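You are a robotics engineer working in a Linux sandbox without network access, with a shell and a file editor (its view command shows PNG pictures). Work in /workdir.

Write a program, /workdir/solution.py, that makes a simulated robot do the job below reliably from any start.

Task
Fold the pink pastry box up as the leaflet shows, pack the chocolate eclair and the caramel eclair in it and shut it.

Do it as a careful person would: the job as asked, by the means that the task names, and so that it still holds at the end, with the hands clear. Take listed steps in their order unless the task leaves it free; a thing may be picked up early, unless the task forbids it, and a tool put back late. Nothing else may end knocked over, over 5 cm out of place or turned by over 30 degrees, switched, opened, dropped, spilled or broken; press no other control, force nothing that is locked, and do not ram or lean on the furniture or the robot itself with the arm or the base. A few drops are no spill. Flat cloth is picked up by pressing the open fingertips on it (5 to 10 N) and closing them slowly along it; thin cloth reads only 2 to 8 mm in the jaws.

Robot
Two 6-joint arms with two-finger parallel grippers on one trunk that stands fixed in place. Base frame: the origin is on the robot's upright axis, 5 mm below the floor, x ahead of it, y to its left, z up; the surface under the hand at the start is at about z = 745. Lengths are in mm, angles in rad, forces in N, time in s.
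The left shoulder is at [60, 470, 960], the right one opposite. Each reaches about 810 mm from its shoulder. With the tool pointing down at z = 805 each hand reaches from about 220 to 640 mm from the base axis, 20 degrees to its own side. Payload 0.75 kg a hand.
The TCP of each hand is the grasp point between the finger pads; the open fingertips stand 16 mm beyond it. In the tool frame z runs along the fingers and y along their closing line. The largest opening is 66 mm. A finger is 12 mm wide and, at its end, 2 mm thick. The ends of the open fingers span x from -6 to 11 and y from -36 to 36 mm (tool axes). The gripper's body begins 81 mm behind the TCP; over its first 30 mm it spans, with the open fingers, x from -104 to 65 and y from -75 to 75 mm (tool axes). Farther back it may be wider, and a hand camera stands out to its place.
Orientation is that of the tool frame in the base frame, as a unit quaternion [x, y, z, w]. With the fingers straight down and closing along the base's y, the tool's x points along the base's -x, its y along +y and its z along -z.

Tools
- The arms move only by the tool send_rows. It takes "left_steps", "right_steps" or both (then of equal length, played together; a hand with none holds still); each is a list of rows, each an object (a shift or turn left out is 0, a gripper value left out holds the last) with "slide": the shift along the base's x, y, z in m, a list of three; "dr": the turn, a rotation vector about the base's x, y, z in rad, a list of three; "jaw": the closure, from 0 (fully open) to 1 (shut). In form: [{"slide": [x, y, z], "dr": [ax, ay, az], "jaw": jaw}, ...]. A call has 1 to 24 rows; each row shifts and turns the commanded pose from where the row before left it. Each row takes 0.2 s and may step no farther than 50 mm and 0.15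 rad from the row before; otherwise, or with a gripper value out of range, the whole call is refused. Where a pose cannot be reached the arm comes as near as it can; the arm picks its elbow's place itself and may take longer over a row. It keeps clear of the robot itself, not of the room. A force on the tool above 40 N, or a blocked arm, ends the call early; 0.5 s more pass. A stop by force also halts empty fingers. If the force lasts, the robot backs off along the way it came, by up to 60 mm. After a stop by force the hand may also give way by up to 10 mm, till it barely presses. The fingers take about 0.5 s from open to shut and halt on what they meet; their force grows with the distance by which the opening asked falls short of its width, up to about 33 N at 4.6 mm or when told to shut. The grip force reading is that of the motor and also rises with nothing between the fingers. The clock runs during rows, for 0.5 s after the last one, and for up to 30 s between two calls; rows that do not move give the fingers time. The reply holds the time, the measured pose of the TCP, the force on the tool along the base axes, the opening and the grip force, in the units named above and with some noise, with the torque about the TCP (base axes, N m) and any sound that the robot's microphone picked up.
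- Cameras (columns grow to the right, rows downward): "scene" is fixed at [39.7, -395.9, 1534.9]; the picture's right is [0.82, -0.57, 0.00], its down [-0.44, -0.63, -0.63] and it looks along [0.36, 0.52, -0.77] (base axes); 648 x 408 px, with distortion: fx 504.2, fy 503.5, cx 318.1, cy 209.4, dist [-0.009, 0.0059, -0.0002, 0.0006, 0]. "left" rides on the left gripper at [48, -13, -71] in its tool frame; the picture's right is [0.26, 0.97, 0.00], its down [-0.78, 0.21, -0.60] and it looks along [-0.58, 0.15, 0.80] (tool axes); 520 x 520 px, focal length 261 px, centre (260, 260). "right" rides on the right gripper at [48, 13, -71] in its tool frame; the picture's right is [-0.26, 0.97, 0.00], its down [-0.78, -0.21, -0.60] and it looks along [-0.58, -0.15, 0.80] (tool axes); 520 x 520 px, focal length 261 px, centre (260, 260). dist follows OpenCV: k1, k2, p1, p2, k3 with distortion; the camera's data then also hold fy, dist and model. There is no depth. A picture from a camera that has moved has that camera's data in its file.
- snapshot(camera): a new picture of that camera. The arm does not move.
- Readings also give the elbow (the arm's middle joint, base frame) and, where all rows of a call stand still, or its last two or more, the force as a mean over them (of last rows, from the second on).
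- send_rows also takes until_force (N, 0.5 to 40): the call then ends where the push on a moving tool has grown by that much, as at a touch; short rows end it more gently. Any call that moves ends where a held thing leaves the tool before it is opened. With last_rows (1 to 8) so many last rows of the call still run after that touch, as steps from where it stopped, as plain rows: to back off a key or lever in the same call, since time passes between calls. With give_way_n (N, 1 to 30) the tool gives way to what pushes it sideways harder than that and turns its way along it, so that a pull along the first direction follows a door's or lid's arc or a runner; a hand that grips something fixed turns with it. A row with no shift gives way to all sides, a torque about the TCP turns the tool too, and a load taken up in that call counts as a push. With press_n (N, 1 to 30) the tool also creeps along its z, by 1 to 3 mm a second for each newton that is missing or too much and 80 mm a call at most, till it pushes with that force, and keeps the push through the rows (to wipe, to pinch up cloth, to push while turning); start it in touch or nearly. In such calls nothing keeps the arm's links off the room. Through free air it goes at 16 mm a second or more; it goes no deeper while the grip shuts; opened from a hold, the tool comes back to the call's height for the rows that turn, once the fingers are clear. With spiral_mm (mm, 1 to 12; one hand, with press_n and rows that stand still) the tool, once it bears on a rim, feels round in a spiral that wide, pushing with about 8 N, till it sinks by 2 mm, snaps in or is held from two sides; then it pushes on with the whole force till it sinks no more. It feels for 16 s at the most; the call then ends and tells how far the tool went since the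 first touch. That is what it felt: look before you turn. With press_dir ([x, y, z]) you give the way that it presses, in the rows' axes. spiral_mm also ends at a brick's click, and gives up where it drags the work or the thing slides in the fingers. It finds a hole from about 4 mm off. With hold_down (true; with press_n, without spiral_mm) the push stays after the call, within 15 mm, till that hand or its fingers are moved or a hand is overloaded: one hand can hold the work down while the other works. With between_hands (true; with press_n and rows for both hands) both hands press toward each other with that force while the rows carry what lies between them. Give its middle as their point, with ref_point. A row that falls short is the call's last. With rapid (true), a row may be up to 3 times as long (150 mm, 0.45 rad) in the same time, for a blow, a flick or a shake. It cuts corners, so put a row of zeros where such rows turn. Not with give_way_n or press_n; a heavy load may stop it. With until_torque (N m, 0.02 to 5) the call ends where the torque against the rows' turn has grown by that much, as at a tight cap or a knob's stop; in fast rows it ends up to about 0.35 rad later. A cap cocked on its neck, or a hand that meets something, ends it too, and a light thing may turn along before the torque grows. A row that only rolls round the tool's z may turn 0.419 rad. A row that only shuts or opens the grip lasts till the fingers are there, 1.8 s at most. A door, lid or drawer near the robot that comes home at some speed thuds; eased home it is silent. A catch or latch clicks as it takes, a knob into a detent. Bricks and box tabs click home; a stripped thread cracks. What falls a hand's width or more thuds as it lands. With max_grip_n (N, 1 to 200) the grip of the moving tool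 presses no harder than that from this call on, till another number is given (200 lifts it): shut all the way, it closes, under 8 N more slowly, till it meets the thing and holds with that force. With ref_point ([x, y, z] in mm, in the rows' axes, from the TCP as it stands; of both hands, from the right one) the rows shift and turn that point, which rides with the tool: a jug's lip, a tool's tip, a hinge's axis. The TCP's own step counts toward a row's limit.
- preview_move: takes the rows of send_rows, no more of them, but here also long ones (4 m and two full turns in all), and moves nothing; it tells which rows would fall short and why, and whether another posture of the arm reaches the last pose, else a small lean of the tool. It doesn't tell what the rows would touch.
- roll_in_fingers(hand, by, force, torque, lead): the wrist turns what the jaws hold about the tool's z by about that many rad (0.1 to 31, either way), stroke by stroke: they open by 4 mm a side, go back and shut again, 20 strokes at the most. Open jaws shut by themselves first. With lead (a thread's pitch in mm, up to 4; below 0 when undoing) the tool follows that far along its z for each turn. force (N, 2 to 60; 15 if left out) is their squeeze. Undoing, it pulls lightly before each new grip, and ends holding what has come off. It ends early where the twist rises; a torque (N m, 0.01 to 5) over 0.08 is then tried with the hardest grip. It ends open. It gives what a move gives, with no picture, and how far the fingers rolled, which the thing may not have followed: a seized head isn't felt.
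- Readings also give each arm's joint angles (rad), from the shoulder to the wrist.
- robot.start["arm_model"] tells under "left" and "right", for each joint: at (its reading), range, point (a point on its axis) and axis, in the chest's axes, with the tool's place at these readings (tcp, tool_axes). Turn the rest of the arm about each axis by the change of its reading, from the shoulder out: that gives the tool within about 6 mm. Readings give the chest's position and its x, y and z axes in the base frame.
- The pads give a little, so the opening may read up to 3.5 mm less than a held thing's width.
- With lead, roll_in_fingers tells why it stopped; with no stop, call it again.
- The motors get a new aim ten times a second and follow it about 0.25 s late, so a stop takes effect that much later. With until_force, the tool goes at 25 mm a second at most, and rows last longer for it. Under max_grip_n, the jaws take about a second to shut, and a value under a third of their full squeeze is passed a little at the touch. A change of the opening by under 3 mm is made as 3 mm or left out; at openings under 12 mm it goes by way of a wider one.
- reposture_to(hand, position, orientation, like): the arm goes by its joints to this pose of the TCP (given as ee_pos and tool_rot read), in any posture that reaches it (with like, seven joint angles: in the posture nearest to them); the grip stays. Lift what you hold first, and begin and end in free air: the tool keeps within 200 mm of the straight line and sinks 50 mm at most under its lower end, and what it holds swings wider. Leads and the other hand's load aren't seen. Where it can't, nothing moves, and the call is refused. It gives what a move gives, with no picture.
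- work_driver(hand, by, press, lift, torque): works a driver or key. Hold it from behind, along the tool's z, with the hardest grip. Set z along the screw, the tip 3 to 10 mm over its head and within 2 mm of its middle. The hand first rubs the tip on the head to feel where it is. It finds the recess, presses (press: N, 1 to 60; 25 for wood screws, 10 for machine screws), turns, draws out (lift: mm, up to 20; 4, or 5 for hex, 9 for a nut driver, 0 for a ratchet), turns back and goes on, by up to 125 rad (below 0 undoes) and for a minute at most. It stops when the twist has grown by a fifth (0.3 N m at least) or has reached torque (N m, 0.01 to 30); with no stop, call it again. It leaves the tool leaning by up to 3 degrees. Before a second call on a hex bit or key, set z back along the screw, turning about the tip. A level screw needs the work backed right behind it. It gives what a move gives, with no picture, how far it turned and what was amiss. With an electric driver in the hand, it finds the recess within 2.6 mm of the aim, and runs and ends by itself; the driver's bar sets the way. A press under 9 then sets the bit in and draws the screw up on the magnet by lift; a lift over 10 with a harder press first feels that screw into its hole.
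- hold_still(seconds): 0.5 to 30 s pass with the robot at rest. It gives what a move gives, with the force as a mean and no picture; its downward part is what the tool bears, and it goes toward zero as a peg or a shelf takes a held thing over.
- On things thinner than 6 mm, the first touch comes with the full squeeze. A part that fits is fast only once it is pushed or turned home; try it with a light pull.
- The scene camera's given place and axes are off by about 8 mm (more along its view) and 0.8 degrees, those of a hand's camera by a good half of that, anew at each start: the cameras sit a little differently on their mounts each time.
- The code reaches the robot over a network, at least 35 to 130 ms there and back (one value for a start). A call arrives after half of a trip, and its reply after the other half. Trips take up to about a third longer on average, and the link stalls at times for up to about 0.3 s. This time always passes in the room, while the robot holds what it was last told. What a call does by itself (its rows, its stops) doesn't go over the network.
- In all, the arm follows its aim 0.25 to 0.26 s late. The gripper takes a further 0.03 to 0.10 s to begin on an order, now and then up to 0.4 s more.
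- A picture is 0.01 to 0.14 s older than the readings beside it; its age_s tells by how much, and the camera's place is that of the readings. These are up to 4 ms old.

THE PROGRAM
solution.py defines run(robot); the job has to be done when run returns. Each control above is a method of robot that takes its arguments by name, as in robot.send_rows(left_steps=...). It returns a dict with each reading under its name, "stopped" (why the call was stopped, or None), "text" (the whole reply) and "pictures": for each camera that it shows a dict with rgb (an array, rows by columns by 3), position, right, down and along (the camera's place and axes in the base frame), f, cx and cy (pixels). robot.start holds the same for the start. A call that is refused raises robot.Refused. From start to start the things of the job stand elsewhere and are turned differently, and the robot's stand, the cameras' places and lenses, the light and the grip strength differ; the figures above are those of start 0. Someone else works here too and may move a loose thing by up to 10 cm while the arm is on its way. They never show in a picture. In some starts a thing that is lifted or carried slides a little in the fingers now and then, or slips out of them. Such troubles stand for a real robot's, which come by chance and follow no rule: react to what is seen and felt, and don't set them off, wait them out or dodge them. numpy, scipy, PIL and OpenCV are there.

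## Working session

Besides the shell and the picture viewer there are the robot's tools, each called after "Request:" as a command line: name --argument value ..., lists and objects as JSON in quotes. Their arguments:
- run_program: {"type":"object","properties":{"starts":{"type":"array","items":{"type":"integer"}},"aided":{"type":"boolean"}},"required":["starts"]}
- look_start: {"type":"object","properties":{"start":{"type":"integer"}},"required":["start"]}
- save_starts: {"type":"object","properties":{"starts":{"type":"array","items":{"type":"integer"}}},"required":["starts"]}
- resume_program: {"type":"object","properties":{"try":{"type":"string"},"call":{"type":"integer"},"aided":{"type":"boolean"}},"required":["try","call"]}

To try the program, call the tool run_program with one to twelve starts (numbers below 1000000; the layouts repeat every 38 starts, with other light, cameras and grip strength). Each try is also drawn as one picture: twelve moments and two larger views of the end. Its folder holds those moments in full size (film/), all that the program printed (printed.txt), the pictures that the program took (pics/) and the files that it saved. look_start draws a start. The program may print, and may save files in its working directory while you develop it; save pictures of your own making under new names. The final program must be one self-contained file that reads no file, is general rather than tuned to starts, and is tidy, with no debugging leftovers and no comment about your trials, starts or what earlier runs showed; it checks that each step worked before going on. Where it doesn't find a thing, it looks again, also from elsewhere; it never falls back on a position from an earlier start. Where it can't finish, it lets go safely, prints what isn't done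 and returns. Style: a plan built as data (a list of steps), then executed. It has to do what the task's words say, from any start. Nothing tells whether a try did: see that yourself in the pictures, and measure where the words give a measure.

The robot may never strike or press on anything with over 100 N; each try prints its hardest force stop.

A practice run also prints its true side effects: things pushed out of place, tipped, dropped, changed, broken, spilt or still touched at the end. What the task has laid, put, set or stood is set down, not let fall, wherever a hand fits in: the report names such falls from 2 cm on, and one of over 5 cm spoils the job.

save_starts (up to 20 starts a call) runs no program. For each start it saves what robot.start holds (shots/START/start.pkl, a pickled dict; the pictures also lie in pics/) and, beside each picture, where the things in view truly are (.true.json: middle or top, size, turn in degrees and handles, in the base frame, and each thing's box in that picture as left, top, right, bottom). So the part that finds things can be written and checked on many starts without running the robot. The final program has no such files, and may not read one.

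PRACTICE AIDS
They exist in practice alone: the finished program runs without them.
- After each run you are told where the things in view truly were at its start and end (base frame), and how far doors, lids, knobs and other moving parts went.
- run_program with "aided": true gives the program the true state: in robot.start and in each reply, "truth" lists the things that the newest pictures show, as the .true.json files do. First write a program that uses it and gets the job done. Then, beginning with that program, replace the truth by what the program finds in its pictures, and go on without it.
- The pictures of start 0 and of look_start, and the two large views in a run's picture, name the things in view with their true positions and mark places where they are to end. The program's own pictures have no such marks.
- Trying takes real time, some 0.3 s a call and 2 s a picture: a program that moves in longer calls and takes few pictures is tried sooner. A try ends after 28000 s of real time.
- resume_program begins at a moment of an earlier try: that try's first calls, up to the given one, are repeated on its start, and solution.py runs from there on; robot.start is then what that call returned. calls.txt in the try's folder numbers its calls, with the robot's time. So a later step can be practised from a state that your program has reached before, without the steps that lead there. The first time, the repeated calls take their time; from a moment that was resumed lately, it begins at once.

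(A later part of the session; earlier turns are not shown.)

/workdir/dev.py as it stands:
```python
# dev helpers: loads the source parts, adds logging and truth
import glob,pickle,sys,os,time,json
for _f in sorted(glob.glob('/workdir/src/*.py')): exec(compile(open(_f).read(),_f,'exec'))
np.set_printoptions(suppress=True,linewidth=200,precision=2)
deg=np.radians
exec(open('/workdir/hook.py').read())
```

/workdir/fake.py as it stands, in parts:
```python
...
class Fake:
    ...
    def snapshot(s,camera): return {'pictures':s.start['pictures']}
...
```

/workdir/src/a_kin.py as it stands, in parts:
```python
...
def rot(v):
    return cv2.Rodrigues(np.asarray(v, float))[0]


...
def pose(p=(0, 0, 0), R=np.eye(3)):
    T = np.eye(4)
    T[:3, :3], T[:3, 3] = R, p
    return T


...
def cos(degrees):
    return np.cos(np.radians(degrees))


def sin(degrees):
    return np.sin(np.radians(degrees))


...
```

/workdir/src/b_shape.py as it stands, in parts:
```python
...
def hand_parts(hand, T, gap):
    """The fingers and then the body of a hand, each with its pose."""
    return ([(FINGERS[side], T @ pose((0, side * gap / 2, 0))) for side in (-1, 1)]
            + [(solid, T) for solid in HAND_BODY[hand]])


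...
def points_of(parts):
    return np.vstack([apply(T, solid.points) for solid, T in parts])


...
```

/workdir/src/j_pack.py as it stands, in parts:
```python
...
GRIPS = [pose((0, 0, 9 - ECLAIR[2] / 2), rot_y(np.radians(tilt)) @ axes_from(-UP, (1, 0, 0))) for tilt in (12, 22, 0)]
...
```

```bash
cd /workdir && cat > solution.py <<'E'
def run(robot):
    print(robot.start['text'])
    for c in ('right','scene'):
        r=robot.snapshot(camera=c)
        for t in r.get('truth') or []:
            if 'clair' in t['name']: print(t)
E
grep -n "stopped\|left the\|sound" runs/065_start132/out.txt runs/065_start139/out.txt | cut -c1-300; grep -n "carry_over" runs/065_start132/log.txt | head -20 | cut -c1-260
```

```text
runs/065_start132/out.txt:43:#380 pack:119 carry_over:100 reach:57 travel:61 travel:256 stopped : stopped in row 7 (right hand): the held thing left the tool; the commanded pose is now the measured one
runs/065_start139/out.txt:17:#175 raise_front:126 stopped : stopped in row 18 (left hand): the held thing left the tool; the commanded pose is now the measured one
runs/065_start139/out.txt:45:#393 pack:119 carry_over:100 reach:57 travel:61 travel:256 stopped : stopped in row 9 (right hand): the held thing left the tool; the commanded pose is now the measured one
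runs/065_start139/out.txt:70:#589 swing_lid:383 lower_lid:367 stopped : stopped in row 2 (right hand): the held thing left the tool; the commanded pose is now the measured one
284:#367 t698 pack:119 carry_over:96 pick_up:76 hover:59 place_box_for:49 bring:167 let_go:142 | l[-14 -53 40] e[1.3 0.1 1.8] F[1 1 -4] g23.8
285:#368 t699 pack:119 carry_over:96 pick_up:76 hover:59 place_box_for:49 bring:167 let_go:143 | l[-17 -53 77] e[-1.2 -0.4 -1] F[3 2 -4] g23.8
286:#369 t704 pack:119 carry_over:96 pick_up:76 hover:59 place_box_for:49 bring:168 look:184 stand_by:98 travel:61 travel:256 | l[-244 -71 260] e[0.7 -0.2 0.8] F[4 6 -0] g66.0
287:#370 t706 pack:119 carry_over:96 pick_up:76 hover:59 place_box_for:49 bring:168 look:185 peer:73 travel:61 travel:256 | r[5 -50 174] e[-0.8 -0.7 0.7] F[7 -4 -0] g65.7
288:look#373 pack:119 carry_over:96 pick_up:76 hover:59 place_box_for:49 bring:168 look:185 0s sh0.84 n359 moved[0 -0]0 err[-3 2]1 lt=90/83 li=90/96 rt=90/80 ri=90/99
289:#374 t710 pack:119 carry_over:96 pick_up:76 hover:61 travel:61 travel:256 | r[374 19 75] e[-1.1 -0.5 2.1] F[-2 6 -4] g65.7
290:#376 t713 pack:119 carry_over:96 pick_up:78 | r[373 15 14] e[-1.2 -2 0.5] F[0 1 2] g55.8
291:#377 t715 pack:119 carry_over:96 pick_up:79 | r[372 14 13] e[-1.5 -2.9 -0.5] F[-0 0 2] g30.4
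292:#378 t716 pack:119 carry_over:96 pick_up:80 |
293:#379 t718 pack:119 carry_over:96 pick_up:82 | r[373 16 54] e[-0.9 -1.5 0.6] F[-0 -1 -4] g30.7
294:#380 t722 pack:119 carry_over:100 reach:57 travel:61 travel:256 | r[233 60 157] e[233 57.6 74] F[-1 1 -0] g5.6
295:#380 pack:119 carry_over:100 reach:57 travel:61 travel:256 stopped : stopped in row 7 (right hand): the held thing left the tool; the commanded pose is now the measured one
296:#381 t725 pack:119 carry_over:100 reach:57 travel:61 travel:256 | l[-245 -69 259] e[0.7 1 -0.7] F[4 5 2] g66.0 r[-0 3 83] e[-0 1 -0.2] F[7 -5 1] g0.0
297:look#384 pack:119 carry_over:102 1s sh0.74 n201 moved[-0 -0]-0 err[-3 1]1 lt=90/83 li=90/96 rt=90/80 ri=90/99
298:FAIL Failure('the chocolate eclair is not in the fingers') ['pack:119', 'carry_over:105', 'check_load:73']
315:#410 t753 pack:119 carry_over:96 pick_up:76 hover:56 locate_eclair:213 peer:73 travel:61 travel:256 | r[241 -85 228] e[-0.4 1 -1.3] F[-4 5 -1] g65.7
316:#413 t756 pack:119 carry_over:96 pick_up:76 hover:61 travel:61 travel:256 | r[235 -18 72] e[-0.5 -2.1 -1.3] F[-1 1 3] g65.7
317:#415 t759 pack:119 carry_over:96 pick_up:78 | r[234 -14 13] e[0.3 -0.4 -0.5] F[-1 1 3] g55.8
318:#416 t762 pack:119 carry_over:96 pick_up:79 | r[235 -15 11] e[1.3 -0.9 -1.7] F[-0 -0 2] g30.4
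319:#417 t763 pack:119 carry_over:96 pick_up:80 |
```

Request:
resume_program --try "070_start231" --call 368 --aided true

```text
start 231: the program ran to its end; ended at 737 s after 2 calls; force stops 0; side effects: eclair tray was pushed out of place; chocolate eclair was dropped, not set down; chocolate eclair was let fall 7 cm into its place; picture: runs/072_start231/film.png
truly, at the start (base frame, mm): pink pastry box middle [273.0, 233.0, 751.0], turned -72.0 degrees; chocolate eclair middle [525.0, -82.0, 766.0], turned -160.0 degrees; pink pastry box inside top [277.0, 234.0, 753.0], turned -72.0 degrees; caramel eclair middle [496.0, -12.0, 766.0], turned -156.0 degrees; pink pastry box left lid wing middle [395.0, 368.0, 751.0], turned to 0.0 degrees (shut 90.0, open 0.0); pink pastry box lid middle [422.0, 281.0, 751.0], turned to -0.0 degrees (shut 90.0, open 0.0); pink pastry box tuck flap middle [492.0, 303.0, 751.0], turned to -0.0 degrees (shut 90.0, open 0.0); pink pastry box left back ear middle [316.0, 354.0, 751.0], turned to 0.0 degrees (shut 90.0, open 0.0); pink pastry box back wall middle [349.0, 257.0, 751.0], turned to -0.0 degrees (shut 90.0, open 0.0); pink pastry box right inner wall middle [326.0, 69.0, 751.0], turned to -0.0 degrees (shut 90.0, open 0.0); pink pastry box right lid wing middle [451.0, 193.0, 751.0], turned to 0.0 degrees (shut 90.0, open 0.0); pink pastry box right wall top middle [317.0, 98.0, 751.0], turned to -0.0 degrees (shut 90.0, open 0.0); pink pastry box left outer wall middle [239.0, 338.0, 751.0], turned to -0.0 degrees (shut 90.0, open 0.0); pink pastry box left wall top middle [230.0, 368.0, 751.0], turned to -0.0 degrees (shut 90.0, open 0.0); pink pastry box right front ear middle [231.0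, 112.0, 751.0], turned to -0.0 degrees (shut 90.0, open 0.0); pink pastry box right back ear middle [379.0, 159.0, 751.0], turned to 0.0 degrees (shut 90.0, open 0.0)
truly, at the end (base frame, mm): pink pastry box middle [324.0, 1.0, 751.0], turned -90.0 degrees; chocolate eclair middle [514.0, -224.0, 777.0], turned -75.0 degrees; pink pastry box inside top [328.0, 1.0, 753.0], turned -90.0 degrees; caramel eclair middle [495.0, -170.0, 766.0], turned -156.0 degrees; pink pastry box right lid wing middle [395.0, -91.0, 853.0], turned to 1.3 degrees (shut 90.0, open 0.0); pink pastry box tuck flap middle [422.0, 1.0, 921.0], turned to -0.2 degrees (shut 90.0, open 0.0); pink pastry box lid middle [395.0, 1.0, 853.0], turned to -20.9 degrees (shut 90.0, open 0.0); pink pastry box right wall top middle [325.0, -79.0, 806.0], turned to 90.5 degrees (shut 90.0, open 0.0); pink pastry box right back ear middle [354.0, -79.0, 778.0], turned to 89.4 degrees (shut 90.0, open 0.0); pink pastry box right outer wall middle [325.0, -83.0, 779.0], turned to 89.5 degrees (shut 90.0, open 0.0); pink pastry box right inner wall middle [325.0, -76.0, 779.0], turned to 88.8 degrees (shut 90.0, open 0.0); white eclair tray middle [509.0, -205.0, 754.0], turned 113.0 degrees; pink pastry box back wall middle [376.0, 1.0, 779.0], turned to 89.4 degrees (shut 90.0, open 0.0); pink pastry box left lid wing middle [394.0, 93.0, 854.0], turned to 2.9 degrees (shut 90.0, open 0.0); pink pastry box front wall middle [273.0, 1.0, 778.0], turned to 90.0 degrees (shut 90.0, open 0.0); pink pastry box left wall top middle [324.0, 81.0, 806.0], turned to 90.9 degrees (shut 90.0, open 0.0)
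truly, parts that move: pink pastry box left lid wing turns from 90 (shut) to 0 (open) degrees: 0 at the start, -12.2 to 46 on the way, 2.9 at the end; pink pastry box lid turns from 90 (shut) to 0 (open) degrees: -0 at the start, -49.4 to 6.5 on the way, -20.9 at the end; pink pastry box tuck flap turns from 90 (shut) to 0 (open) degrees: -0 at the start, -0.2 to -0 on the way, -0.2 at the end; pink pastry box left back ear turns from 90 (shut) to 0 (open) degrees: 0 at the start, -35.1 to 148.3 on the way, 89.4 at the end; pink pastry box back wall turns from 90 (shut) to 0 (open) degrees: -0 at the start, -0 to 150.2 on the way, 89.4 at the end; pink pastry box right inner wall turns from 90 (shut) to 0 (open) degrees: -0 at the start, -0 to 109.8 on the way, 88.8 at the end; pink pastry box right lid wing turns from 90 (shut) to 0 (open) degrees: 0 at the start, 0 to 1.6 on the way, 1.3 at the end; pink pastry box right wall top turns from 90 (shut) to 0 (open) degrees: -0 at the start, -0 to 98.3 on the way, 90.5 at the end
time_s: 736.6
left_ee_pos: [316.6, 298.6, 1003.2]
left_tool_rot: [0.325, 0.938, -0.086, 0.088]
left_ft_force: [-1.7, 0.5, -1.3]
left_moment: [-0.03, -0.19, 0.03]
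left_finger_gap: 65.9
left_grip_force: 0.1
left_joint angles: [0.499, -0.276, 0.0, 2.075, 0.152, 1.145, -0.216]
left_elbow: [38.2, 482.2, 1265.0]
right_ee_pos: [425.1, -155.0, 954.3]
right_tool_rot: [-0.49, 0.861, 0.006, 0.136]
right_ft_force: [-1.1, -0.7, 0.3]
right_moment: [-0.04, 0.02, 0.0]
right_finger_gap: 4.8
right_grip_force: 0.1
right_joint angles: [0.731, 0.283, 0.0, 1.573, -0.054, 1.018, -0.283]
right_elbow: [165.0, -376.0, 1231.2]
left joints allow a turn about the tool's z of: [2.793, -3.142]
right joints allow a turn about the tool's z of: [3.316, -2.793]
chest position: [-0.1, 0.1, 959.8]
chest axes: [[1.0, 0.0, 0.0], [0.0, 1.0, 0.0], [0.0, 0.0, 1.0]]
stopped in row 7 (right hand): the held thing left the tool; the commanded pose is now the measured one
{'name': 'chocolate eclair', 'centre': [514.0, -224.0, 777.0], 'size': [101.0, 35.0, 25.0], 'yaw': -75.0, 'tilt': 90, 'foot_top_z': [749.0, 805.0]}
{'name': 'caramel eclair', 'centre': [495.0, -170.0, 766.0], 'size': [101.0, 36.0, 25.0], 'yaw': -156.0, 'tilt': 0, 'foot_top_z': [754.0, 779.0]}
{'name': 'white eclair tray', 'centre': [509.0, -205.0, 754.0], 'size': [170.0, 160.0, 8.0], 'yaw': 113.0, 'tilt': 0, 'foot_top_z': [750.0, 758.0]}
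{'name': 'chocolate eclair', 'centre': [514.0, -224.0, 777.0], 'size': [101.0, 35.0, 25.0], 'yaw': -75.0, 'tilt': 90, 'foot_top_z': [749.0, 805.0]}
{'name': 'caramel eclair', 'centre': [495.0, -170.0, 766.0], 'size': [101.0, 36.0, 25.0], 'yaw': -156.0, 'tilt': 0, 'foot_top_z': [754.0, 779.0]}
{'name': 'white eclair tray', 'centre': [509.0, -205.0, 754.0], 'size': [170.0, 160.0, 8.0], 'yaw': 113.0, 'tilt': 0, 'foot_top_z': [750.0, 758.0]}
```

```bash
cd /workdir && cat src/*.py > solution.py; cat src/c_rig.py; sed -n 1,110p src/g_hands.py
```

```text
# ---------------------------------------------------------------- motion

LEVERS = vec(500, 500, 450, 200, 220, 120)
WEIGHTS = vec(1, 1, 1, 100, 100, 100)
GIVE = 0.3
DETOURS = vec((0, 0, 50), (0, 0, 120), (0, 70, 20), (-40, 70, 90), (-40, 150, 60), (0, 120, 200))


class Failure(Exception):
    """A step could not be done."""


Key = namedtuple("Key", "T gap force", defaults=(None, (0, 0, 0)))
Key.__doc__ = "A fingertip pose, the opening there (None: as before) and the force that the hand exerts."


def closure(gap):
    return float(np.clip(1 - gap / OPEN, 0, 1))


def row_number(text):
    found = re.search(r"rows? (\d+)", str(text))
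    return max(1, int(found.group(1))) if found else 1


def shortest_route(spans, passable):
    """The nodes along the shortest way from node 0 to node 1, or None."""
    routes, reached = [(0, 0, [0])], set()
    while routes:
        _, length, route = heapq.heappop(routes)
        if route[-1] in reached or len(route) > 1 and not passable(*route[-2:]):
            continue
        if route[-1] == 1:
            return route
        reached.add(route[-1])
        for i in set(range(len(spans))) - reached:
            so_far = length + spans[route[-1], i]
            heapq.heappush(routes, (so_far + spans[i, 1], so_far, route + [i]))
    return None


class Rig:
    """Moves the fingertips of both hands along true poses, making up for the joints' friction."""

    def __init__(self, robot):
        self.robot = robot
        self.reply = robot.start
        self.arms = {hand: Arm(hand) for hand in HANDS}
        self.aim, self.command, self.adrift = {}, {}, set()
        self.drag = {hand: np.zeros(6) for hand in HANDS}
        self.force = {hand: np.zeros(3) for hand in HANDS}
        self.opening = {hand: OPEN for hand in HANDS}
        self.loads = {hand: [] for hand in HANDS}
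        self.sounds = []
        self.lose_track()

    def note(self, reply):
        self.reply = reply
        self.sounds += [str(value) for key, value in reply.items() if "sound" in key or "heard" in key]

    def joints(self, hand):
        listed = np.delete(self.reply[hand + "_joint angles"], 2)
        read = pose(self.reply[hand + "_ee_pos"], Rotation.from_quat(self.reply[hand + "_tool_rot"]).as_matrix())
        points, axes = joint_lines(hand, listed)
        J = np.hstack([np.cross(axes, read[:3, 3] - points), axes]).T * WEIGHTS[:, None]
        miss = difference(read, forward(hand, listed)) * WEIGHTS
        return listed + np.linalg.solve(J.T @ J + 900 * np.eye(6), J.T @ miss)

    def tip(self, hand):
        return self.arms[hand].tip(self.joints(hand))

    def goal(self, hand):
        return self.arms[hand].tip(self.aim[hand])

    def gap(self, hand):
        return self.reply[hand + "_finger_gap"]

    def anchor(self, hand, q, T):
        """Gives the arm an absolute command, so that the rows that follow start from a known pose."""
        self.note(self.robot.reposture_to(hand=hand, position=T[:3, 3].tolist(), like=np.insert(q, 2, 0).tolist(),
                                          orientation=Rotation.from_matrix(T[:3, :3]).as_quat().tolist()))
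        self.aim[hand], self.command[hand] = q, T
        self.adrift.discard(hand)

    def at_rest(self, hand):
        """The joint readings, and the command that keeps the arm there."""
        q = self.joints(hand)
        return q, forward(hand, q - 0.75 * SAG * weight_torques(hand, q))

    def lose_track(self, hands=HANDS):
        for hand in hands:
            self.aim[hand], self.command[hand] = self.at_rest(hand)
            self.adrift.add(hand)

    def row(self, hand, q, gap, force):
        J = jacobian(hand, q) * WEIGHTS[:, None]
        loaded = q + SOFTNESS * (force @ J[:3]) / 1000
        give = np.linalg.solve(J.T @ J + 25 * np.eye(6), GIVE * (force - self.force[hand]) @ J[:3])
        change = q - self.aim[hand] + give
        if self.force[hand][2] == force[2] < -5 and np.abs(q - self.aim[hand]).max() < 1e-4:
            change[1] = 0
        self.drag[hand], self.force[hand] = np.clip(self.drag[hand] + change / 0.001, -1, 1), force
        weight = weight_torques(hand, q)
        T = forward(hand, loaded + (FRICTION + LOAD_FRICTION * np.abs(weight)) * self.drag[hand] - SAG * weight)
        step = difference(T, self.command[hand])
        step /= max(1, np.linalg.norm(step[:3]) / 49, np.linalg.norm(step[3:]) / 0.148)
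        old = self.command[hand]
        self.aim[hand], self.command[hand] = q, pose(old[:3, 3] + step[:3], rot(step[3:]) @ old[:3, :3])
        self.opening[hand] = gap
        return {"slide": (step[:3] / 1000).tolist(), "dr": step[3:].tolist(), "jaw": closure(gap)}

    def play(self, paths):
        """Plays one (joints, opening, force) a row for each hand; a hand without a path holds still."""
        moving, count = list(paths), max(len(path) for path in paths.values())
        paths = {hand: paths.get(hand) or [(self.aim[hand], self.opening[hand], self.force[hand])] * count
                 for hand in HANDS}
        done = 0
        while done < count:
            rows = {hand: [(self.row(hand, *state), self.aim[hand], self.command[hand])
                           for state in path[done:done + 24]]
                    for hand, path in paths.items()}
            self.note(self.robot.send_rows(**{hand + "_steps": [row[0] for row in rows[hand]] for hand in HANDS}))
            short = [row_number(value) for key, value in self.reply.items() if "out of reach" in key]
            if self.reply["stopped"]:
                done += self.rows_before_stop()
            elif short:
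                self.lose_track(moving)
                for hand in moving:
                    self.catch_up(hand, *rows[hand][min(short) - 1][1:])
                done += min(short)
            else:
                done += 24

    def catch_up(self, hand, q, T):
        """A row through a straight wrist can fall short; the arm then gets there by its joints."""
        try:
            self.anchor(hand, q, T)
        except self.robot.Refused:
            if apart(self.tip(hand), self.arms[hand].tip(q)) > 12:
                raise

    def rows_before_stop(self):
        """Card that slips out of the jaws doesn't end a move; any other stop does."""
        why = self.reply["stopped"]
        self.lose_track()
        if "left the tool" not in why:
            raise Failure(why)
        return row_number(why)

    def trace(self, tracks, speed=60, rows=1):
        """Moves each hand along straight lines through its keys, at a speed in mm a second. The hands keep in step."""
        tracks = {hand: [Key(self.goal(hand), self.opening[hand], self.force[hand]), *keys]
                  for hand, keys in tracks.items()}
        turn, lengths = min(0.12, 0.04 + speed / 1000), []
        for keys in tracks.values():
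            lengths.append([0])
            for i, (T, gap, force) in enumerate(keys[1:]):
                last, step = keys[i], difference(T, keys[i].T)
                keys[i + 1] = Key(T, last.gap if gap is None else gap, vec(*force))
                lengths[-1].append(max(1e-3, np.linalg.norm(step[:3]) / (0.2 * speed), np.linalg.norm(step[3:]) / turn,
                                       abs(keys[i + 1].gap - last.gap) / 9, np.linalg.norm(force - last.force) / 5))
        marks = np.cumsum(np.max(lengths, 0))
        rows = max(rows, int(np.ceil(marks[-1])))
        moments = np.interp(np.linspace(0, marks[-1], rows + 1)[1:], marks, range(len(marks)))
        paths = {hand: [(self.aim[hand],)] for hand in tracks}
        for moment in moments:
            states, i = {}, min(int(moment), len(marks) - 2)
            for hand, keys in tracks.items():
                a, b, t, last = keys[i], keys[i + 1], moment - i, paths[hand][-1][0]
                q, miss = self.arms[hand].follow(blend(a.T, b.T, t), last)
                if np.linalg.norm(miss[:3]) > 2 or np.linalg.norm(miss[3:]) > 0.3:
                    raise Failure(f"the {hand} hand cannot reach {b.T[:3, 3].round()}")
                states[hand] = last, q, a.gap + (b.gap - a.gap) * t, a.force + (b.force - a.force) * t
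            pieces = 1 + int(max(np.abs(q - last).max() for last, q, _, _ in states.values()) / 0.25)
            for hand, (last, q, gap, force) in states.items():
                paths[hand] += [(between, gap, force) for between in np.linspace(last, q, pieces + 1)[1:]]
        self.play({hand: path[1:] for hand, path in paths.items()})

    def swing(self, hand, postures, gap):
        """Moves an arm by its joints through some postures. The jaws narrow before that, or widen after it."""
        narrow = min(gap, self.opening[hand])
        path = [self.aim[hand]] * (1 + round((self.opening[hand] - narrow) / 30))
        for q in postures:
            poses = [forward(hand, p) for p in np.linspace(path[-1], q, 13)]
            steps = np.array([difference(b, a) for a, b in zip(poses, poses[1:])]) * 12
            count = max(1, np.linalg.norm(steps[:, :3], axis=1).max() / 30,
                        np.linalg.norm(steps[:, 3:], axis=1).max() / 0.135,
                        np.abs(q - path[-1]).max() / 0.2)
            path += [*np.linspace(path[-1], q, int(np.ceil(count)) + 1)[1:], q]
        rows = [(q, narrow) for q in path[1:-1]] + [(path[-1], gap)] * (1 + int((gap - narrow) / 40))
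        self.play({hand: [(*row, np.zeros(3)) for row in rows]})

    def wait(self, seconds):
        self.play({LEFT: [(self.aim[LEFT], self.opening[LEFT], self.force[LEFT])] * round(seconds / 0.2)})

    def grip(self, hand, gap, newtons):
        """Sets one hand's opening, and the most that its fingers may squeeze from now on."""
        self.opening[hand] = gap
        self.note(self.robot.send_rows(**{hand + "_steps": [{"jaw": closure(gap)}]}, max_grip_n=newtons))
        if self.reply["stopped"]:
            self.rows_before_stop()

    def lag(self, hand):
        return apart(self.tip(hand), self.goal(hand))

    def posture(self, hand, tip, later=()):
        """The joint readings for a pose from which the later poses can be followed best."""
        arm = self.arms[hand]

        def strain(q):
            cost = 0.05 * (q[3]**2 + 0.5 * q[5]**2 + np.abs(q - self.aim[hand]).max())
            for a, b in zip([tip, *later], later):
                steps = 1 + int(np.abs(difference(b, a) * WEIGHTS).max() / 20)
                for t in np.linspace(0, 1, steps + 1)[1:]:
                    last, (q, miss) = q, arm.follow(blend(a, b, t), q)
                    cost += ((q - last)**2).sum() + np.linalg.norm(miss * WEIGHTS) / 10
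            return cost

        ends = arm.postures(tip)
        if not ends:
            raise Failure(f"the {hand} hand cannot reach {tip[:3, 3].round()}")
        return min(ends, key=strain)

    def clearance(self, hand, q, gap, obstacles, table):
        """How far a hand, its load and its forearm stay from obstacle points, the table and the robot's stand."""
        T = self.arms[hand].tip(q)
        parts = hand_parts(hand, T, gap) + [(solid, T) for solid in self.loads[hand]]
        own = points_of(parts)
        elbow, wrist, _ = links(hand, q)
        along = np.clip((obstacles - elbow) @ (wrist - elbow) / FOREARM**2, 0, 1)
        forearm = np.linalg.norm(obstacles - elbow - along[:, None] * (wrist - elbow), axis=1).min() - 35
        as_read = apply(forward(hand, q) @ TIP @ inv(T), own)
        stand = min(STAND.distance(own).min(), STAND.distance(as_read).min() + 10)
        return min(distance_to(parts, obstacles).min(), forearm, stand, own[:, 2].min() - table)

    def travel(self, hand, end, gap, obstacles, table):
        """Takes an arm to a posture by the shortest clear way through a few raised or withdrawn ones."""
        if hand in self.adrift:
            self.anchor(hand, *self.at_rest(hand))
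        arm, start = self.arms[hand], self.aim[hand]
        narrow = min(gap, self.opening[hand])
        tight = [(arm.tip(q), self.clearance(hand, q, narrow, obstacles, table)) for q in (start, end)]

        def free(a, b, slack):
            for q in np.linspace(a, b, 3 + int(np.abs((b - a) * LEVERS).max() / 10))[1:]:
                away = [(room, apart(arm.tip(q), T)) for T, room in tight]
                needed = min(15, *(max(room - 1.5 + 0.1 * d, min(6, room - 3 + 0.4 * d)) for room, d in away))
                if self.clearance(hand, q, narrow, obstacles, table) < needed - slack:
                    return False
            return True

        nodes = [start, end]
        for q in np.linspace(start, end, 3):
            T = arm.tip(q)
            for shift in [-50 * T[:3, 2], *(DETOURS * (1, SIDE[hand], 1))]:
                nodes.append(np.clip(arm.follow(pose(shift) @ T, q)[0], JOINT_LOW + 0.04, JOINT_HIGH - 0.04))
        spans = np.linalg.norm((np.array(nodes)[:, None] - nodes) * LEVERS, axis=2) + 30
        for slack in (0, 5, 11):
            route = shortest_route(spans, lambda i, j: free(nodes[i], nodes[j], slack))
            if route:
                return self.swing(hand, [nodes[i] for i in route[1:]], gap)
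        raise Failure(f"the {hand} hand finds no clear way to {arm.tip(end)[:3, 3].round()}")


# ---------------------------------------------------------------- holding and carrying

FRONTWARD = vec(0, -1, 0)
LID_HELD = -10


def at(p, R, gap=None, force=(0, 0, 0)):
    return Key(pose(p, R), gap, force)


def finger_at(p, R, toward, gap, force=(0, 0, 0)):
    """The key that puts at p the one fingertip that lies toward a direction."""
    return at(p - R[:, 1] * np.sign(R[:, 1] @ toward) * gap / 2, R, gap, force)


def inward(hand, tilt, camera_side):
    """Tool axes that lean from a hand's own side toward the middle of the box."""
    return tool(90 - 90 * SIDE[hand], tilt, camera_side)


def resting_on(x, y, z, R):
    """The pose at which the shut fingers just touch a level face."""
    return pose((x, y, z - points_of(hand_parts(LEFT, pose(R=R), 0)[:2])[:, 2].min()), R)


def touching(name, angles, spot, R, gap=0, finger=0):
    """The pose at which a finger (-1 or 1; 0 for both) touches a panel's outer face near a spot of the flat blank."""
    frame, panel = folded(angles)[name], PANELS[name]
    start, card = apply(frame, (*spot, 0)) - R[:, 1] * finger * gap / 2, apply(frame, panel.points - UP * CARD / 2)
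    near, far = -3, 40
    for _ in range(9):
        middle = (near + far) / 2
        parts = [part for part, side in zip(hand_parts(LEFT, pose(start - frame[:3, 2] * middle, R), gap), (-1, 1))
                 if side != -finger]
        points = np.minimum(apply(inv(frame), points_of(parts)), (np.inf, np.inf, CARD / 2))
        room = min(distance_to(parts, card).min(), panel.solid.distance(points).min())
        near, far = (middle, far) if room < 0 else (near, middle)
    return pose(start - frame[:3, 2] * far, R)


class Hands(Bench):
    """Moves given in the box frame, and the ways in which one hand steadies the box for the other."""

    def __init__(self, robot):
        super().__init__(robot)
        self.holding = dict.fromkeys(HANDS)
        self.locked = set()

    def frame(self, name, **angles):
        return folded({**self.angles, **angles})[name]

    def here(self, hand):
        return inv(self.place) @ self.rig.goal(hand)

    def reach(self, hand, T, gap=OPEN, later=()):
        """Takes a hand to a pose by a clear way, in a posture that suits the keys that come later."""
        self.travel(hand, self.place @ T, gap, [self.place @ key.T for key in later])

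    def together(self, tracks, speed=60, rows=1):
        self.rig.trace({hand: [Key(self.place @ key.T, key.gap, self.place[:3, :3] @ key.force) for key in keys]
                        for hand, keys in tracks.items()}, speed, rows)

    def go(self, hand, *keys, speed=60, rows=1):
        """Moves one hand. If the other one pins the box down, it braces against this one's push."""
        tracks, other = {hand: keys}, OTHER[hand]
        if self.holding[other] == "down":
            T, press = self.here(other), self.rig.force[other][2]
            tracks[other] = [Key(T, None, (-0.6 * key.force[0], -0.6 * key.force[1], press)) for key in keys]
        self.together(tracks, speed, rows)

    def shift(self, hand, by=(0, 0, 0), gap=None, force=(0, 0, 0), speed=60, rows=1):
        self.go(hand, Key(pose(by) @ self.here(hand), gap, force), speed=speed, rows=rows)

    def draw_back(self, hand, by):
        self.shift(hand, -by * self.here(hand)[:3, 2], speed=80)

    def sinking(self, hand):
        """How much higher the fingertips rest than they were told to."""
        return self.rig.tip(hand)[2, 3] - self.rig.goal(hand)[2, 3]

    def check_grip(self, hand, what, plies=1):
        self.rig.wait(0.4)
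        if not (0.7, 2.4, 5.9)[plies - 1] < self.rig.gap(hand) < 3 * plies + 5:
            raise Failure(f"the {hand} hand has no hold of the {what} (opening {self.rig.gap(hand):.1f})")

    def pin_down(self, hand, x, y, R, newtons=16):
        self.let_go(hand)
        T = resting_on(x, y, CARD, R)
        self.reach(hand, pose(15 * UP) @ T, 0)
        self.go(hand, Key(T), Key(T, None, -newtons * UP), speed=40)
        self.holding[hand] = "down"

    def hold_front(self, hand, aside):
        """Pinches the upright front wall from above and leans on it."""
        if self.holding[hand] != "front":
            self.let_go(hand)
            lean = rot((np.radians(90 - self.angles["front"]), 0, 0))
            T = pose(apply(self.frame("front"), (-SIDE[hand] * aside, -88, CARD / 2)), lean @ inward(hand, 45, UP))
            upright = at((-SIDE[hand] * aside, -51.5, 38), inward(hand, 45, UP))
            self.reach(hand, pose(40 * lean[:, 2]) @ T, 24, [Key(T), upright])
            self.go(hand, Key(T), Key(T, 0))
            self.holding[hand] = "front"
            self.check_grip(hand, "front wall")
            self.go(hand, upright)
            self.shift(hand, force=-7 * UP, rows=2)

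    def lid_grip(self, hand, x, before=CARD, behind=0.0, force=0, **angles):
        """The key of a hand round the lid's side, its fingertips so far before and behind the lid's outer face."""
```

```bash
cd /workdir && sed -n 1,110p src/f_bench.py; sed -n 196,228p src/f_bench.py; grep -n "^def search" -A26 src/d_see.py; grep -n "^class View" -A48 src/d_see.py
```

```text
# ---------------------------------------------------------------- the work bench

CAMERAS = (*HANDS, "scene")
MIDDLE = vec(400, 80, 745)
VANTAGES = (((0, 8, 0, 150), (-35, 35, 60, 110), (-10, 45, 140, 150),
             (10, 35, -80, 110), (10, 25, -140, 80), (60, 15, -40, 170)),
            ((0, 12, -70, 110), (-30, 55, -100, 130), (10, 45, -150, 110),
             (-40, 30, 10, 90), (10, 40, 80, 90), (-25, 50, 140, 130)))
LOOKOUTS = ((0, 20, -70, 150), (0, 8, 0, 190), (-20, 45, 140, 190))


class Bench:
    """What is known about the table, the box and the robot's own errors, and the looks that keep it up to date."""

    def __init__(self, robot):
        self.robot = robot
        self.rig = Rig(robot)
        self.place = pose(MIDDLE)
        self.angles = dict.fromkeys(NAMES[1:], 0.0)
        self.scene = given_pose(robot.start["pictures"]["scene"])
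        self.cameras = HANDS
        self.surveys = []
        self.shots = []
        self.doubts = {}
        self.table = None
        self.tray = None
        self.eclairs = {}
        self.packed = {}

    @property
    def height(self):
        return self.place[2, 3]

    def shoot(self, camera):
        """A picture with the readings that belong to it."""
        picture = self.robot.snapshot(camera=camera)["pictures"][camera]
        return camera, picture, {hand: (self.rig.joints(hand), self.rig.gap(hand)) for hand in HANDS}

    def camera_pose(self, camera, readings):
        return self.rig.arms[camera].camera(readings[camera][0]) if camera in HANDS else self.scene

    def develop(self, shot, hide_box=False):
        camera, picture, readings = shot
        parts = [(STAND, np.eye(4))]
        if hide_box:
            parts += [(PANELS[name].solid, self.place @ T) for name, T in folded(self.angles).items()]
        for hand, (q, gap) in readings.items():
            T = self.rig.arms[hand].tip(q)
            own = hand_parts(hand, T, gap)
            parts += own[:2] if hand == camera else own + limb_parts(hand, q)
            parts += [(solid, T) for solid in self.rig.loads[hand]]
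        return View(picture, self.camera_pose(camera, readings), parts)

    def view(self, camera, hide_box=False):
        return self.develop(self.shoot(camera), hide_box)

    def obstacles(self, hand):
        other = OTHER[hand]
        points = [box_points(self.place, self.angles),
                  points_of(hand_parts(other, self.rig.goal(other), self.rig.gap(other)))]
        points += [apply(T, sheet(ECLAIR, 12) + (0, 0, ECLAIR[2] / 2)) for T in self.eclairs.values()]
        if self.table:
            points += [self.table.fence(self.height), apply(self.tray, sheet(TRAY, 20) + (0, 0, TRAY[2]))]
        return np.vstack(points)

    def travel(self, hand, T, gap=OPEN, later=()):
        self.rig.travel(hand, self.rig.posture(hand, T, later), gap, self.obstacles(hand), self.height)

    def peer(self, hand, target, turn, tilt, roll, distance):
        """Points a hand's camera at a target between the open fingers, from farther back or above where it has to."""
        heading, arm, obstacles = heading_to(hand, target), self.rig.arms[hand], self.obstacles(hand)
        for back in range(0, 300, 20):
            for lean in (tilt, tilt / 2):
                R = rolled_tool(heading + turn * SIDE[hand], lean, roll * SIDE[hand])
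                sight = R @ unit(TIP[:3, 3] - arm.mount[:3, 3] + (20, 0, 0))
                tip = target - distance * sight - back * vec(cos(heading), sin(heading), -0.3)
                T = pose(tip, rot(0.7 * np.cross(sight, unit(target - tip))) @ R)
                if any(q[2] < 2.6 and self.rig.clearance(hand, q, OPEN, obstacles, self.height) > 25
                       for q in arm.postures(T, 0.1)):
                    self.travel(hand, T)
                    return True
        return False

    def sight_blank(self, view, reach, turn):
        """The flat blank as one camera sees it, or None."""
        play = (15, 0.012 if view.T is self.scene else 0.06)
        sighting = Sighting([view], scan_box([view], self.place, {}, reach, turn), {}, (1e-3, 1e-3, 1e-5), {}, play)
        return sighting if sighting.share() > 0.75 and sighting.matched.sum() > 60 else None

    def find_blank(self):
        for target in MIDDLE + vec((0, 0, 0), (0, 170, 0), (0, -170, 0)):
            for hand in sorted(HANDS, key=lambda hand: self.rig.tip(hand)[1, 3] * SIDE[hand]):
                self.stand_by(hand, target)
            found = [s for s in (self.sight_blank(self.view(camera), 300, np.pi) for camera in CAMERAS) if s]
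            if found:
                seen = max(found, key=lambda s: s.matched.sum()).seen_at[0]
                self.place = pose((*seen[:2, 3], self.height), rot_z(yaw_of(seen)))
                return
        raise Failure("the flat box is not to be seen")

    def stand_by(self, hand, target=MIDDLE, aside=250):
        tip = vec(320, 40 + aside * SIDE[hand], 990)
        T = pose(tip, axes_from(target - tip - (0, 0, 500), shoulder(hand) - tip))
        if np.abs(difference(T, self.rig.goal(hand)) * WEIGHTS).max() > 1:
            self.travel(hand, T)

    def survey(self, vantages):
        """Shows the flat blank to both hands' cameras from several sides, and calibrates the arms and cameras by it."""
    def look(self, *hands, spread=4, anew=False):
        """Looks at the box from where the hands are and then, or at once if anew, from the named hands' vantages."""
        if not anew and self.glance(spread):
            return
        for vantage in LOOKOUTS:
            for hand in hands:
                if OTHER[hand] in hands:
                    self.stand_by(OTHER[hand])
                if self.peer(hand, apply(self.place, (0, 20, 40)), *vantage) and self.glance(spread):
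                    return
            self.doubts = {name: max(doubt, 20) for name, doubt in self.doubts.items()}
        raise Failure("the box does not look as it should")

    def look_at_tray(self):
        """Finds the tray and the eclairs on it from above, about where it was last seen."""
        for roll in (0, -60, 60, 0):
            self.peer(RIGHT, self.tray[:3, 3], 0, 10, roll, 230)
            self.shots.append(self.shoot(RIGHT))
            view, before = self.develop(self.shots[-1], hide_box=True), self.tray
            seen = {kind: find_eclair(view, kind, pose(ON_TRAY) @ before, 130)
                    for kind in KINDS if kind not in self.packed}
            self.eclairs = {kind: T for kind, T in seen.items() if T is not None}
            guesses = [(before, 20), (before, 120)]
            if len(self.eclairs) == 2:
                a, b = (T[:3, 3] - ON_TRAY for T in self.eclairs.values())
                guesses[0] = pose((a + b) / 2, axes_from(UP, a - b)), 20
            found = next((T for T in (find_tray(view, *guess) for guess in guesses) if T is not None), None)
            if found is not None:
                self.tray = found
                if apart(found, before) < 60:
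                    return
        raise Failure("the tray is not to be seen")

16:def search(score, points, place, reach, turn, step, halvings=3):
17-    """The best score of a thing's points as it slides and turns about a place, and where it is; from coarse to fine."""
18-    radius = np.sqrt((points[:, :2]**2).sum(1).mean())
19-
20-    def tries(about, reach, turn, step):
21-        span = np.arange(-round(reach / step), round(reach / step) + 1) * step
22-        shifts, turns = block(span, span, (0,)), round(turn * radius / step)
23-        for a in np.arange(-turns, turns + 1) * step / radius:
24-            scores = score(apply(slid(about, 0, 0, a), points) + shifts[:, None])
25-            scores -= 5e-5 * (np.linalg.norm(shifts, axis=1) + radius * abs(a))
26-            yield scores.max(), slid(about, *shifts[scores.argmax(), :2], a)
27-
28-    best = heapq.nlargest(5, tries(place, reach, turn, step), key=lambda t: t[0])
29-    for fine in step / 2**np.arange(1, halvings + 1):
30-        best = [max(tries(T, 2 * fine, fine / radius, fine), key=lambda t: t[0]) for _, T in best]
31-    return max(best, key=lambda t: t[0])
32-
33-
34-class View:
35-    """A picture with the true pose of its camera and a mask of what the robot's own parts hide."""
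36-
37-    def __init__(self, picture, T, parts=()):
38-        self.T = T
39-        self.focal = vec(picture["f"], picture.get("fy", picture["f"]))
40-        self.centre = vec(picture["cx"], picture["cy"]) - 0.5
41-        rgb = np.ascontiguousarray(picture["rgb"])
42-        if "dist" in picture:
34:class View:
35-    """A picture with the true pose of its camera and a mask of what the robot's own parts hide."""
36-
37-    def __init__(self, picture, T, parts=()):
38-        self.T = T
39-        self.focal = vec(picture["f"], picture.get("fy", picture["f"]))
40-        self.centre = vec(picture["cx"], picture["cy"]) - 0.5
41-        rgb = np.ascontiguousarray(picture["rgb"])
42-        if "dist" in picture:
43-            rgb = cv2.undistort(rgb, np.vstack([np.c_[np.diag(self.focal), self.centre], (0, 0, 1)]),
44-                                vec(*picture["dist"]))
45-        self.rgb = cv2.GaussianBlur(rgb.astype(np.float32), (0, 0), 0.8)
46-        red, green, blue = cv2.split(self.rgb)
47-        self.light = (red + green + blue) / 3
48-        self.magenta = red + blue - 2 * green
49-        self.pinkness = np.log((red + 15) * (blue + 15) / (green + 15)**2)
50-        hidden = np.zeros(red.shape, np.uint8)
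51-        for solid, place in parts:
52-            points = apply(place, solid.points)
53-            points = points[apply(inv(T), points)[:, 2] > 4]
54-            if len(points):
55-                cv2.fillConvexPoly(hidden, cv2.convexHull(np.clip(self.pixels(points), -3e4, 3e4).astype(np.int32)), 1)
56-        self.hidden = cv2.dilate(hidden, np.ones((7, 7))).astype(np.float32)
57-        pink = (self.pinkness > PINK) & (self.magenta > 14)
58-        self.votes = np.where(pink, 1, -1.0 * (self.light > 60)) * (1 - self.hidden)
59-
60-    def pixels(self, points):
61-        local = apply(inv(self.T), points)
62-        return self.centre + self.focal * local[..., :2] / np.maximum(local[..., 2:], 1e-3)
63-
64-    def rays(self, pixels):
65-        flat = (pixels - self.centre) / self.focal
66-        return np.concatenate([flat, np.ones_like(flat[..., :1])], -1) @ self.T[:3, :3].T
67-
68-    def across(self, points, along, outward):
69-        """For points on edges: their pixels, the outward normals there, and how a move shifts them along those."""
70-        pixels = self.pixels(points)
71-        normals = unit((self.pixels(points + 0.1 * along) - pixels)[:, ::-1] * (1, -1) + 1e-12)
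72-        slopes = np.column_stack([((self.pixels(points + 0.1 * e) - pixels) * normals).sum(1) * 10 for e in np.eye(3)])
73-        sign = np.where((slopes * outward).sum(1, keepdims=True) < 0, -1, 1)
74-        return pixels, normals * sign, slopes * sign
75-
76-    def pink_edges(self, pixels, normals, reach):
77-        """How far along each normal the pink ends; NaN where it doesn't within reach."""
78-        steps = np.arange(-np.ceil(reach.max()) - 3, reach.max() + 3.1, 0.5)
79-        lines = pixels[:, None] + normals[:, None] * steps[:, None]
80-        magenta, pinkness = sample(self.magenta, lines), sample(self.pinkness, lines)
81-        seen = sample(self.hidden, lines, 1, 0) == 0
82-        drop, steps = magenta[:, 4:-8] - magenta[:, 8:-4], steps[6:-6]
```

```bash
cd /workdir && grep -n "def can_reach" -A12 src/*.py; grep -n "def hand_parts" -B22 -A12 src/b_shape.py; cat > t1.py <<'E'
from dev import *
for wide,high in ((33,25),(25,33)):
  for depth in (9,14):
    for tilt in (0,12,22):
        grip=pose((0,0,depth-high/2),GRIPS[0][:3,:3] if tilt==12 else GRIPS[1][:3,:3] if tilt==22 else GRIPS[2][:3,:3])
        o=[]
        for lean in (40,45,50,55,60,65,70):
            a=deg(lean); E=pose((0,0,(wide*sin(a)+high*cos(a))/2),rot((a,0,0)))
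            P=points_of(hand_parts(RIGHT,E@grip,wide+4)); far=np.abs(P[:,1])>45
            o.append((round(P[:,2].min()),round(P[far,2].min())))
        print(wide,depth,tilt,o)
E
python t1.py
```

```text
src/h_arrange.py:68:    def can_reach(self, hand, T, gap):
src/h_arrange.py-69-        """Whether a hand gets to a pose with its body clear of the robot's stand and of the leaflet."""
src/h_arrange.py-70-        body = hand_parts(hand, T, gap)[2:]
src/h_arrange.py-71-        return (any(0.55 < q[2] < 2.75 for q in self.rig.arms[hand].postures(T, 0.15))
src/h_arrange.py-72-                and STAND.distance(points_of(body)).min() > 10
src/h_arrange.py-73-                and distance_to(body, self.table.fence(self.height)).min(initial=99) > 10)
src/h_arrange.py-74-
src/h_arrange.py-75-    def slide_tray(self, by):
src/h_arrange.py-76-        """Pinches the tray's rim where the fingers stay farthest from the eclairs, and slides it by (x, y, turn)."""
src/h_arrange.py-77-        move = slid(self.tray, *by) @ inv(self.tray)
src/h_arrange.py-78-        eclairs = np.vstack([np.zeros((1, 3))] + [apply(T, sheet(ECLAIR, 8)) for T in self.eclairs.values()])
src/h_arrange.py-79-        grips = []
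src/h_arrange.py-80-        for quarter, along, tilt, camera in block(range(4), (0, -30, 30), (5, 20, 35, -12), (-1, 1)):
15-        self.corners = corners
16-        self.planes = np.unique(hull.equations.round(4), axis=0)
17-        edges = {tuple(sorted((face[i - 1], face[i]))) for face in hull.simplices for i in range(3)}
18-        self.points = np.unique(np.vstack([
19-            np.linspace(corners[a], corners[b], 2 + int(np.linalg.norm(corners[a] - corners[b]) / step))
20-            for a, b in edges]), axis=0)
21-
22-    def distance(self, points):
23-        return (points @ self.planes[:, :3].T + self.planes[:, 3]).max(-1)
24-
25-
26-FINGER = np.vstack([block((-5, 5), (0, 2), (0,)), block((-23, 15), (5, 22), (-50,)),
27-                    block((-30, 27), (6, 26), (-65,)), block((-22, 18), (6, 26), (-92,))])
28-FINGERS = {side: Solid(FINGER * (1, side, 1), 5.0) for side in (-1, 1)}
29-HAND_BODY = {hand: [Solid(block(*extent), 14.0) for extent in (
30-    ((-20, 20), (-76, 76), (-120, -92)), ((18, 63), (-12 * SIDE[hand] - 13, -12 * SIDE[hand] + 13), (-113, -87)),
31-    ((-117, -58), (-31, 31), (-155, -107)), ((-60, 20), (-22, 22), (-160, -105)), ((-32, 32), (-32, 32), (-240, -150)))]
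32-    for hand in HANDS}
33-LIMBS = [Solid(block((-90, 45), (-50, 50), (-60, 340)), 40), Solid(block((-36, 36), (-36, 36), (0, 300)), 40)]
34-STAND = Solid(block((-250, 175), (-605, 605), (795, 837)), 60)
35-
36-
37:def hand_parts(hand, T, gap):
38-    """The fingers and then the body of a hand, each with its pose."""
39-    return ([(FINGERS[side], T @ pose((0, side * gap / 2, 0))) for side in (-1, 1)]
40-            + [(solid, T) for solid in HAND_BODY[hand]])
41-
42-
43-def limb_parts(hand, q):
44-    elbow, wrist, _ = links(hand, q)
45-    return [(solid, pose(a, axes_from(b - a, wrist - shoulder(hand))))
46-            for solid, a, b in zip(LIMBS, (shoulder(hand), elbow), (elbow, wrist))]
47-
48-
49-def points_of(parts):
33 9 0 [(-3, 14), (-4, 10), (-5, 6), (-6, 1), (-9, -9), (-19, -19), (-28, -28)]
33 9 12 [(-4, 13), (-5, 9), (-6, 5), (-7, -2), (-12, -12), (-21, -21), (-30, -30)]
33 9 22 [(-5, 12), (-6, 8), (-6, 2), (-7, -7), (-16, -16), (-25, -25), (-33, -33)]
33 14 0 [(1, 16), (-1, 12), (-2, 8), (-3, 4), (-6, -6), (-17, -17), (-27, -27)]
33 14 12 [(0, 16), (-1, 12), (-3, 8), (-4, 1), (-9, -9), (-19, -19), (-29, -29)]
33 14 22 [(-1, 14), (-2, 10), (-3, 6), (-4, -4), (-13, -13), (-23, -23), (-31, -31)]
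25 9 0 [(0, 21), (0, 17), (-1, 13), (-1, 3), (-7, -7), (-16, -16), (-26, -26)]
25 9 12 [(0, 20), (-1, 16), (-1, 9), (-2, -1), (-10, -10), (-19, -19), (-28, -28)]
25 9 22 [(-1, 17), (-2, 13), (-2, 4), (-5, -5), (-14, -14), (-22, -22), (-31, -31)]
25 14 0 [(4, 23), (3, 19), (2, 15), (2, 6), (-4, -4), (-14, -14), (-24, -24)]
25 14 12 [(3, 22), (2, 18), (2, 12), (1, 2), (-7, -7), (-17, -17), (-26, -26)]
25 14 22 [(3, 21), (2, 16), (1, 7), (-2, -2), (-11, -11), (-20, -20), (-29, -29)]
```

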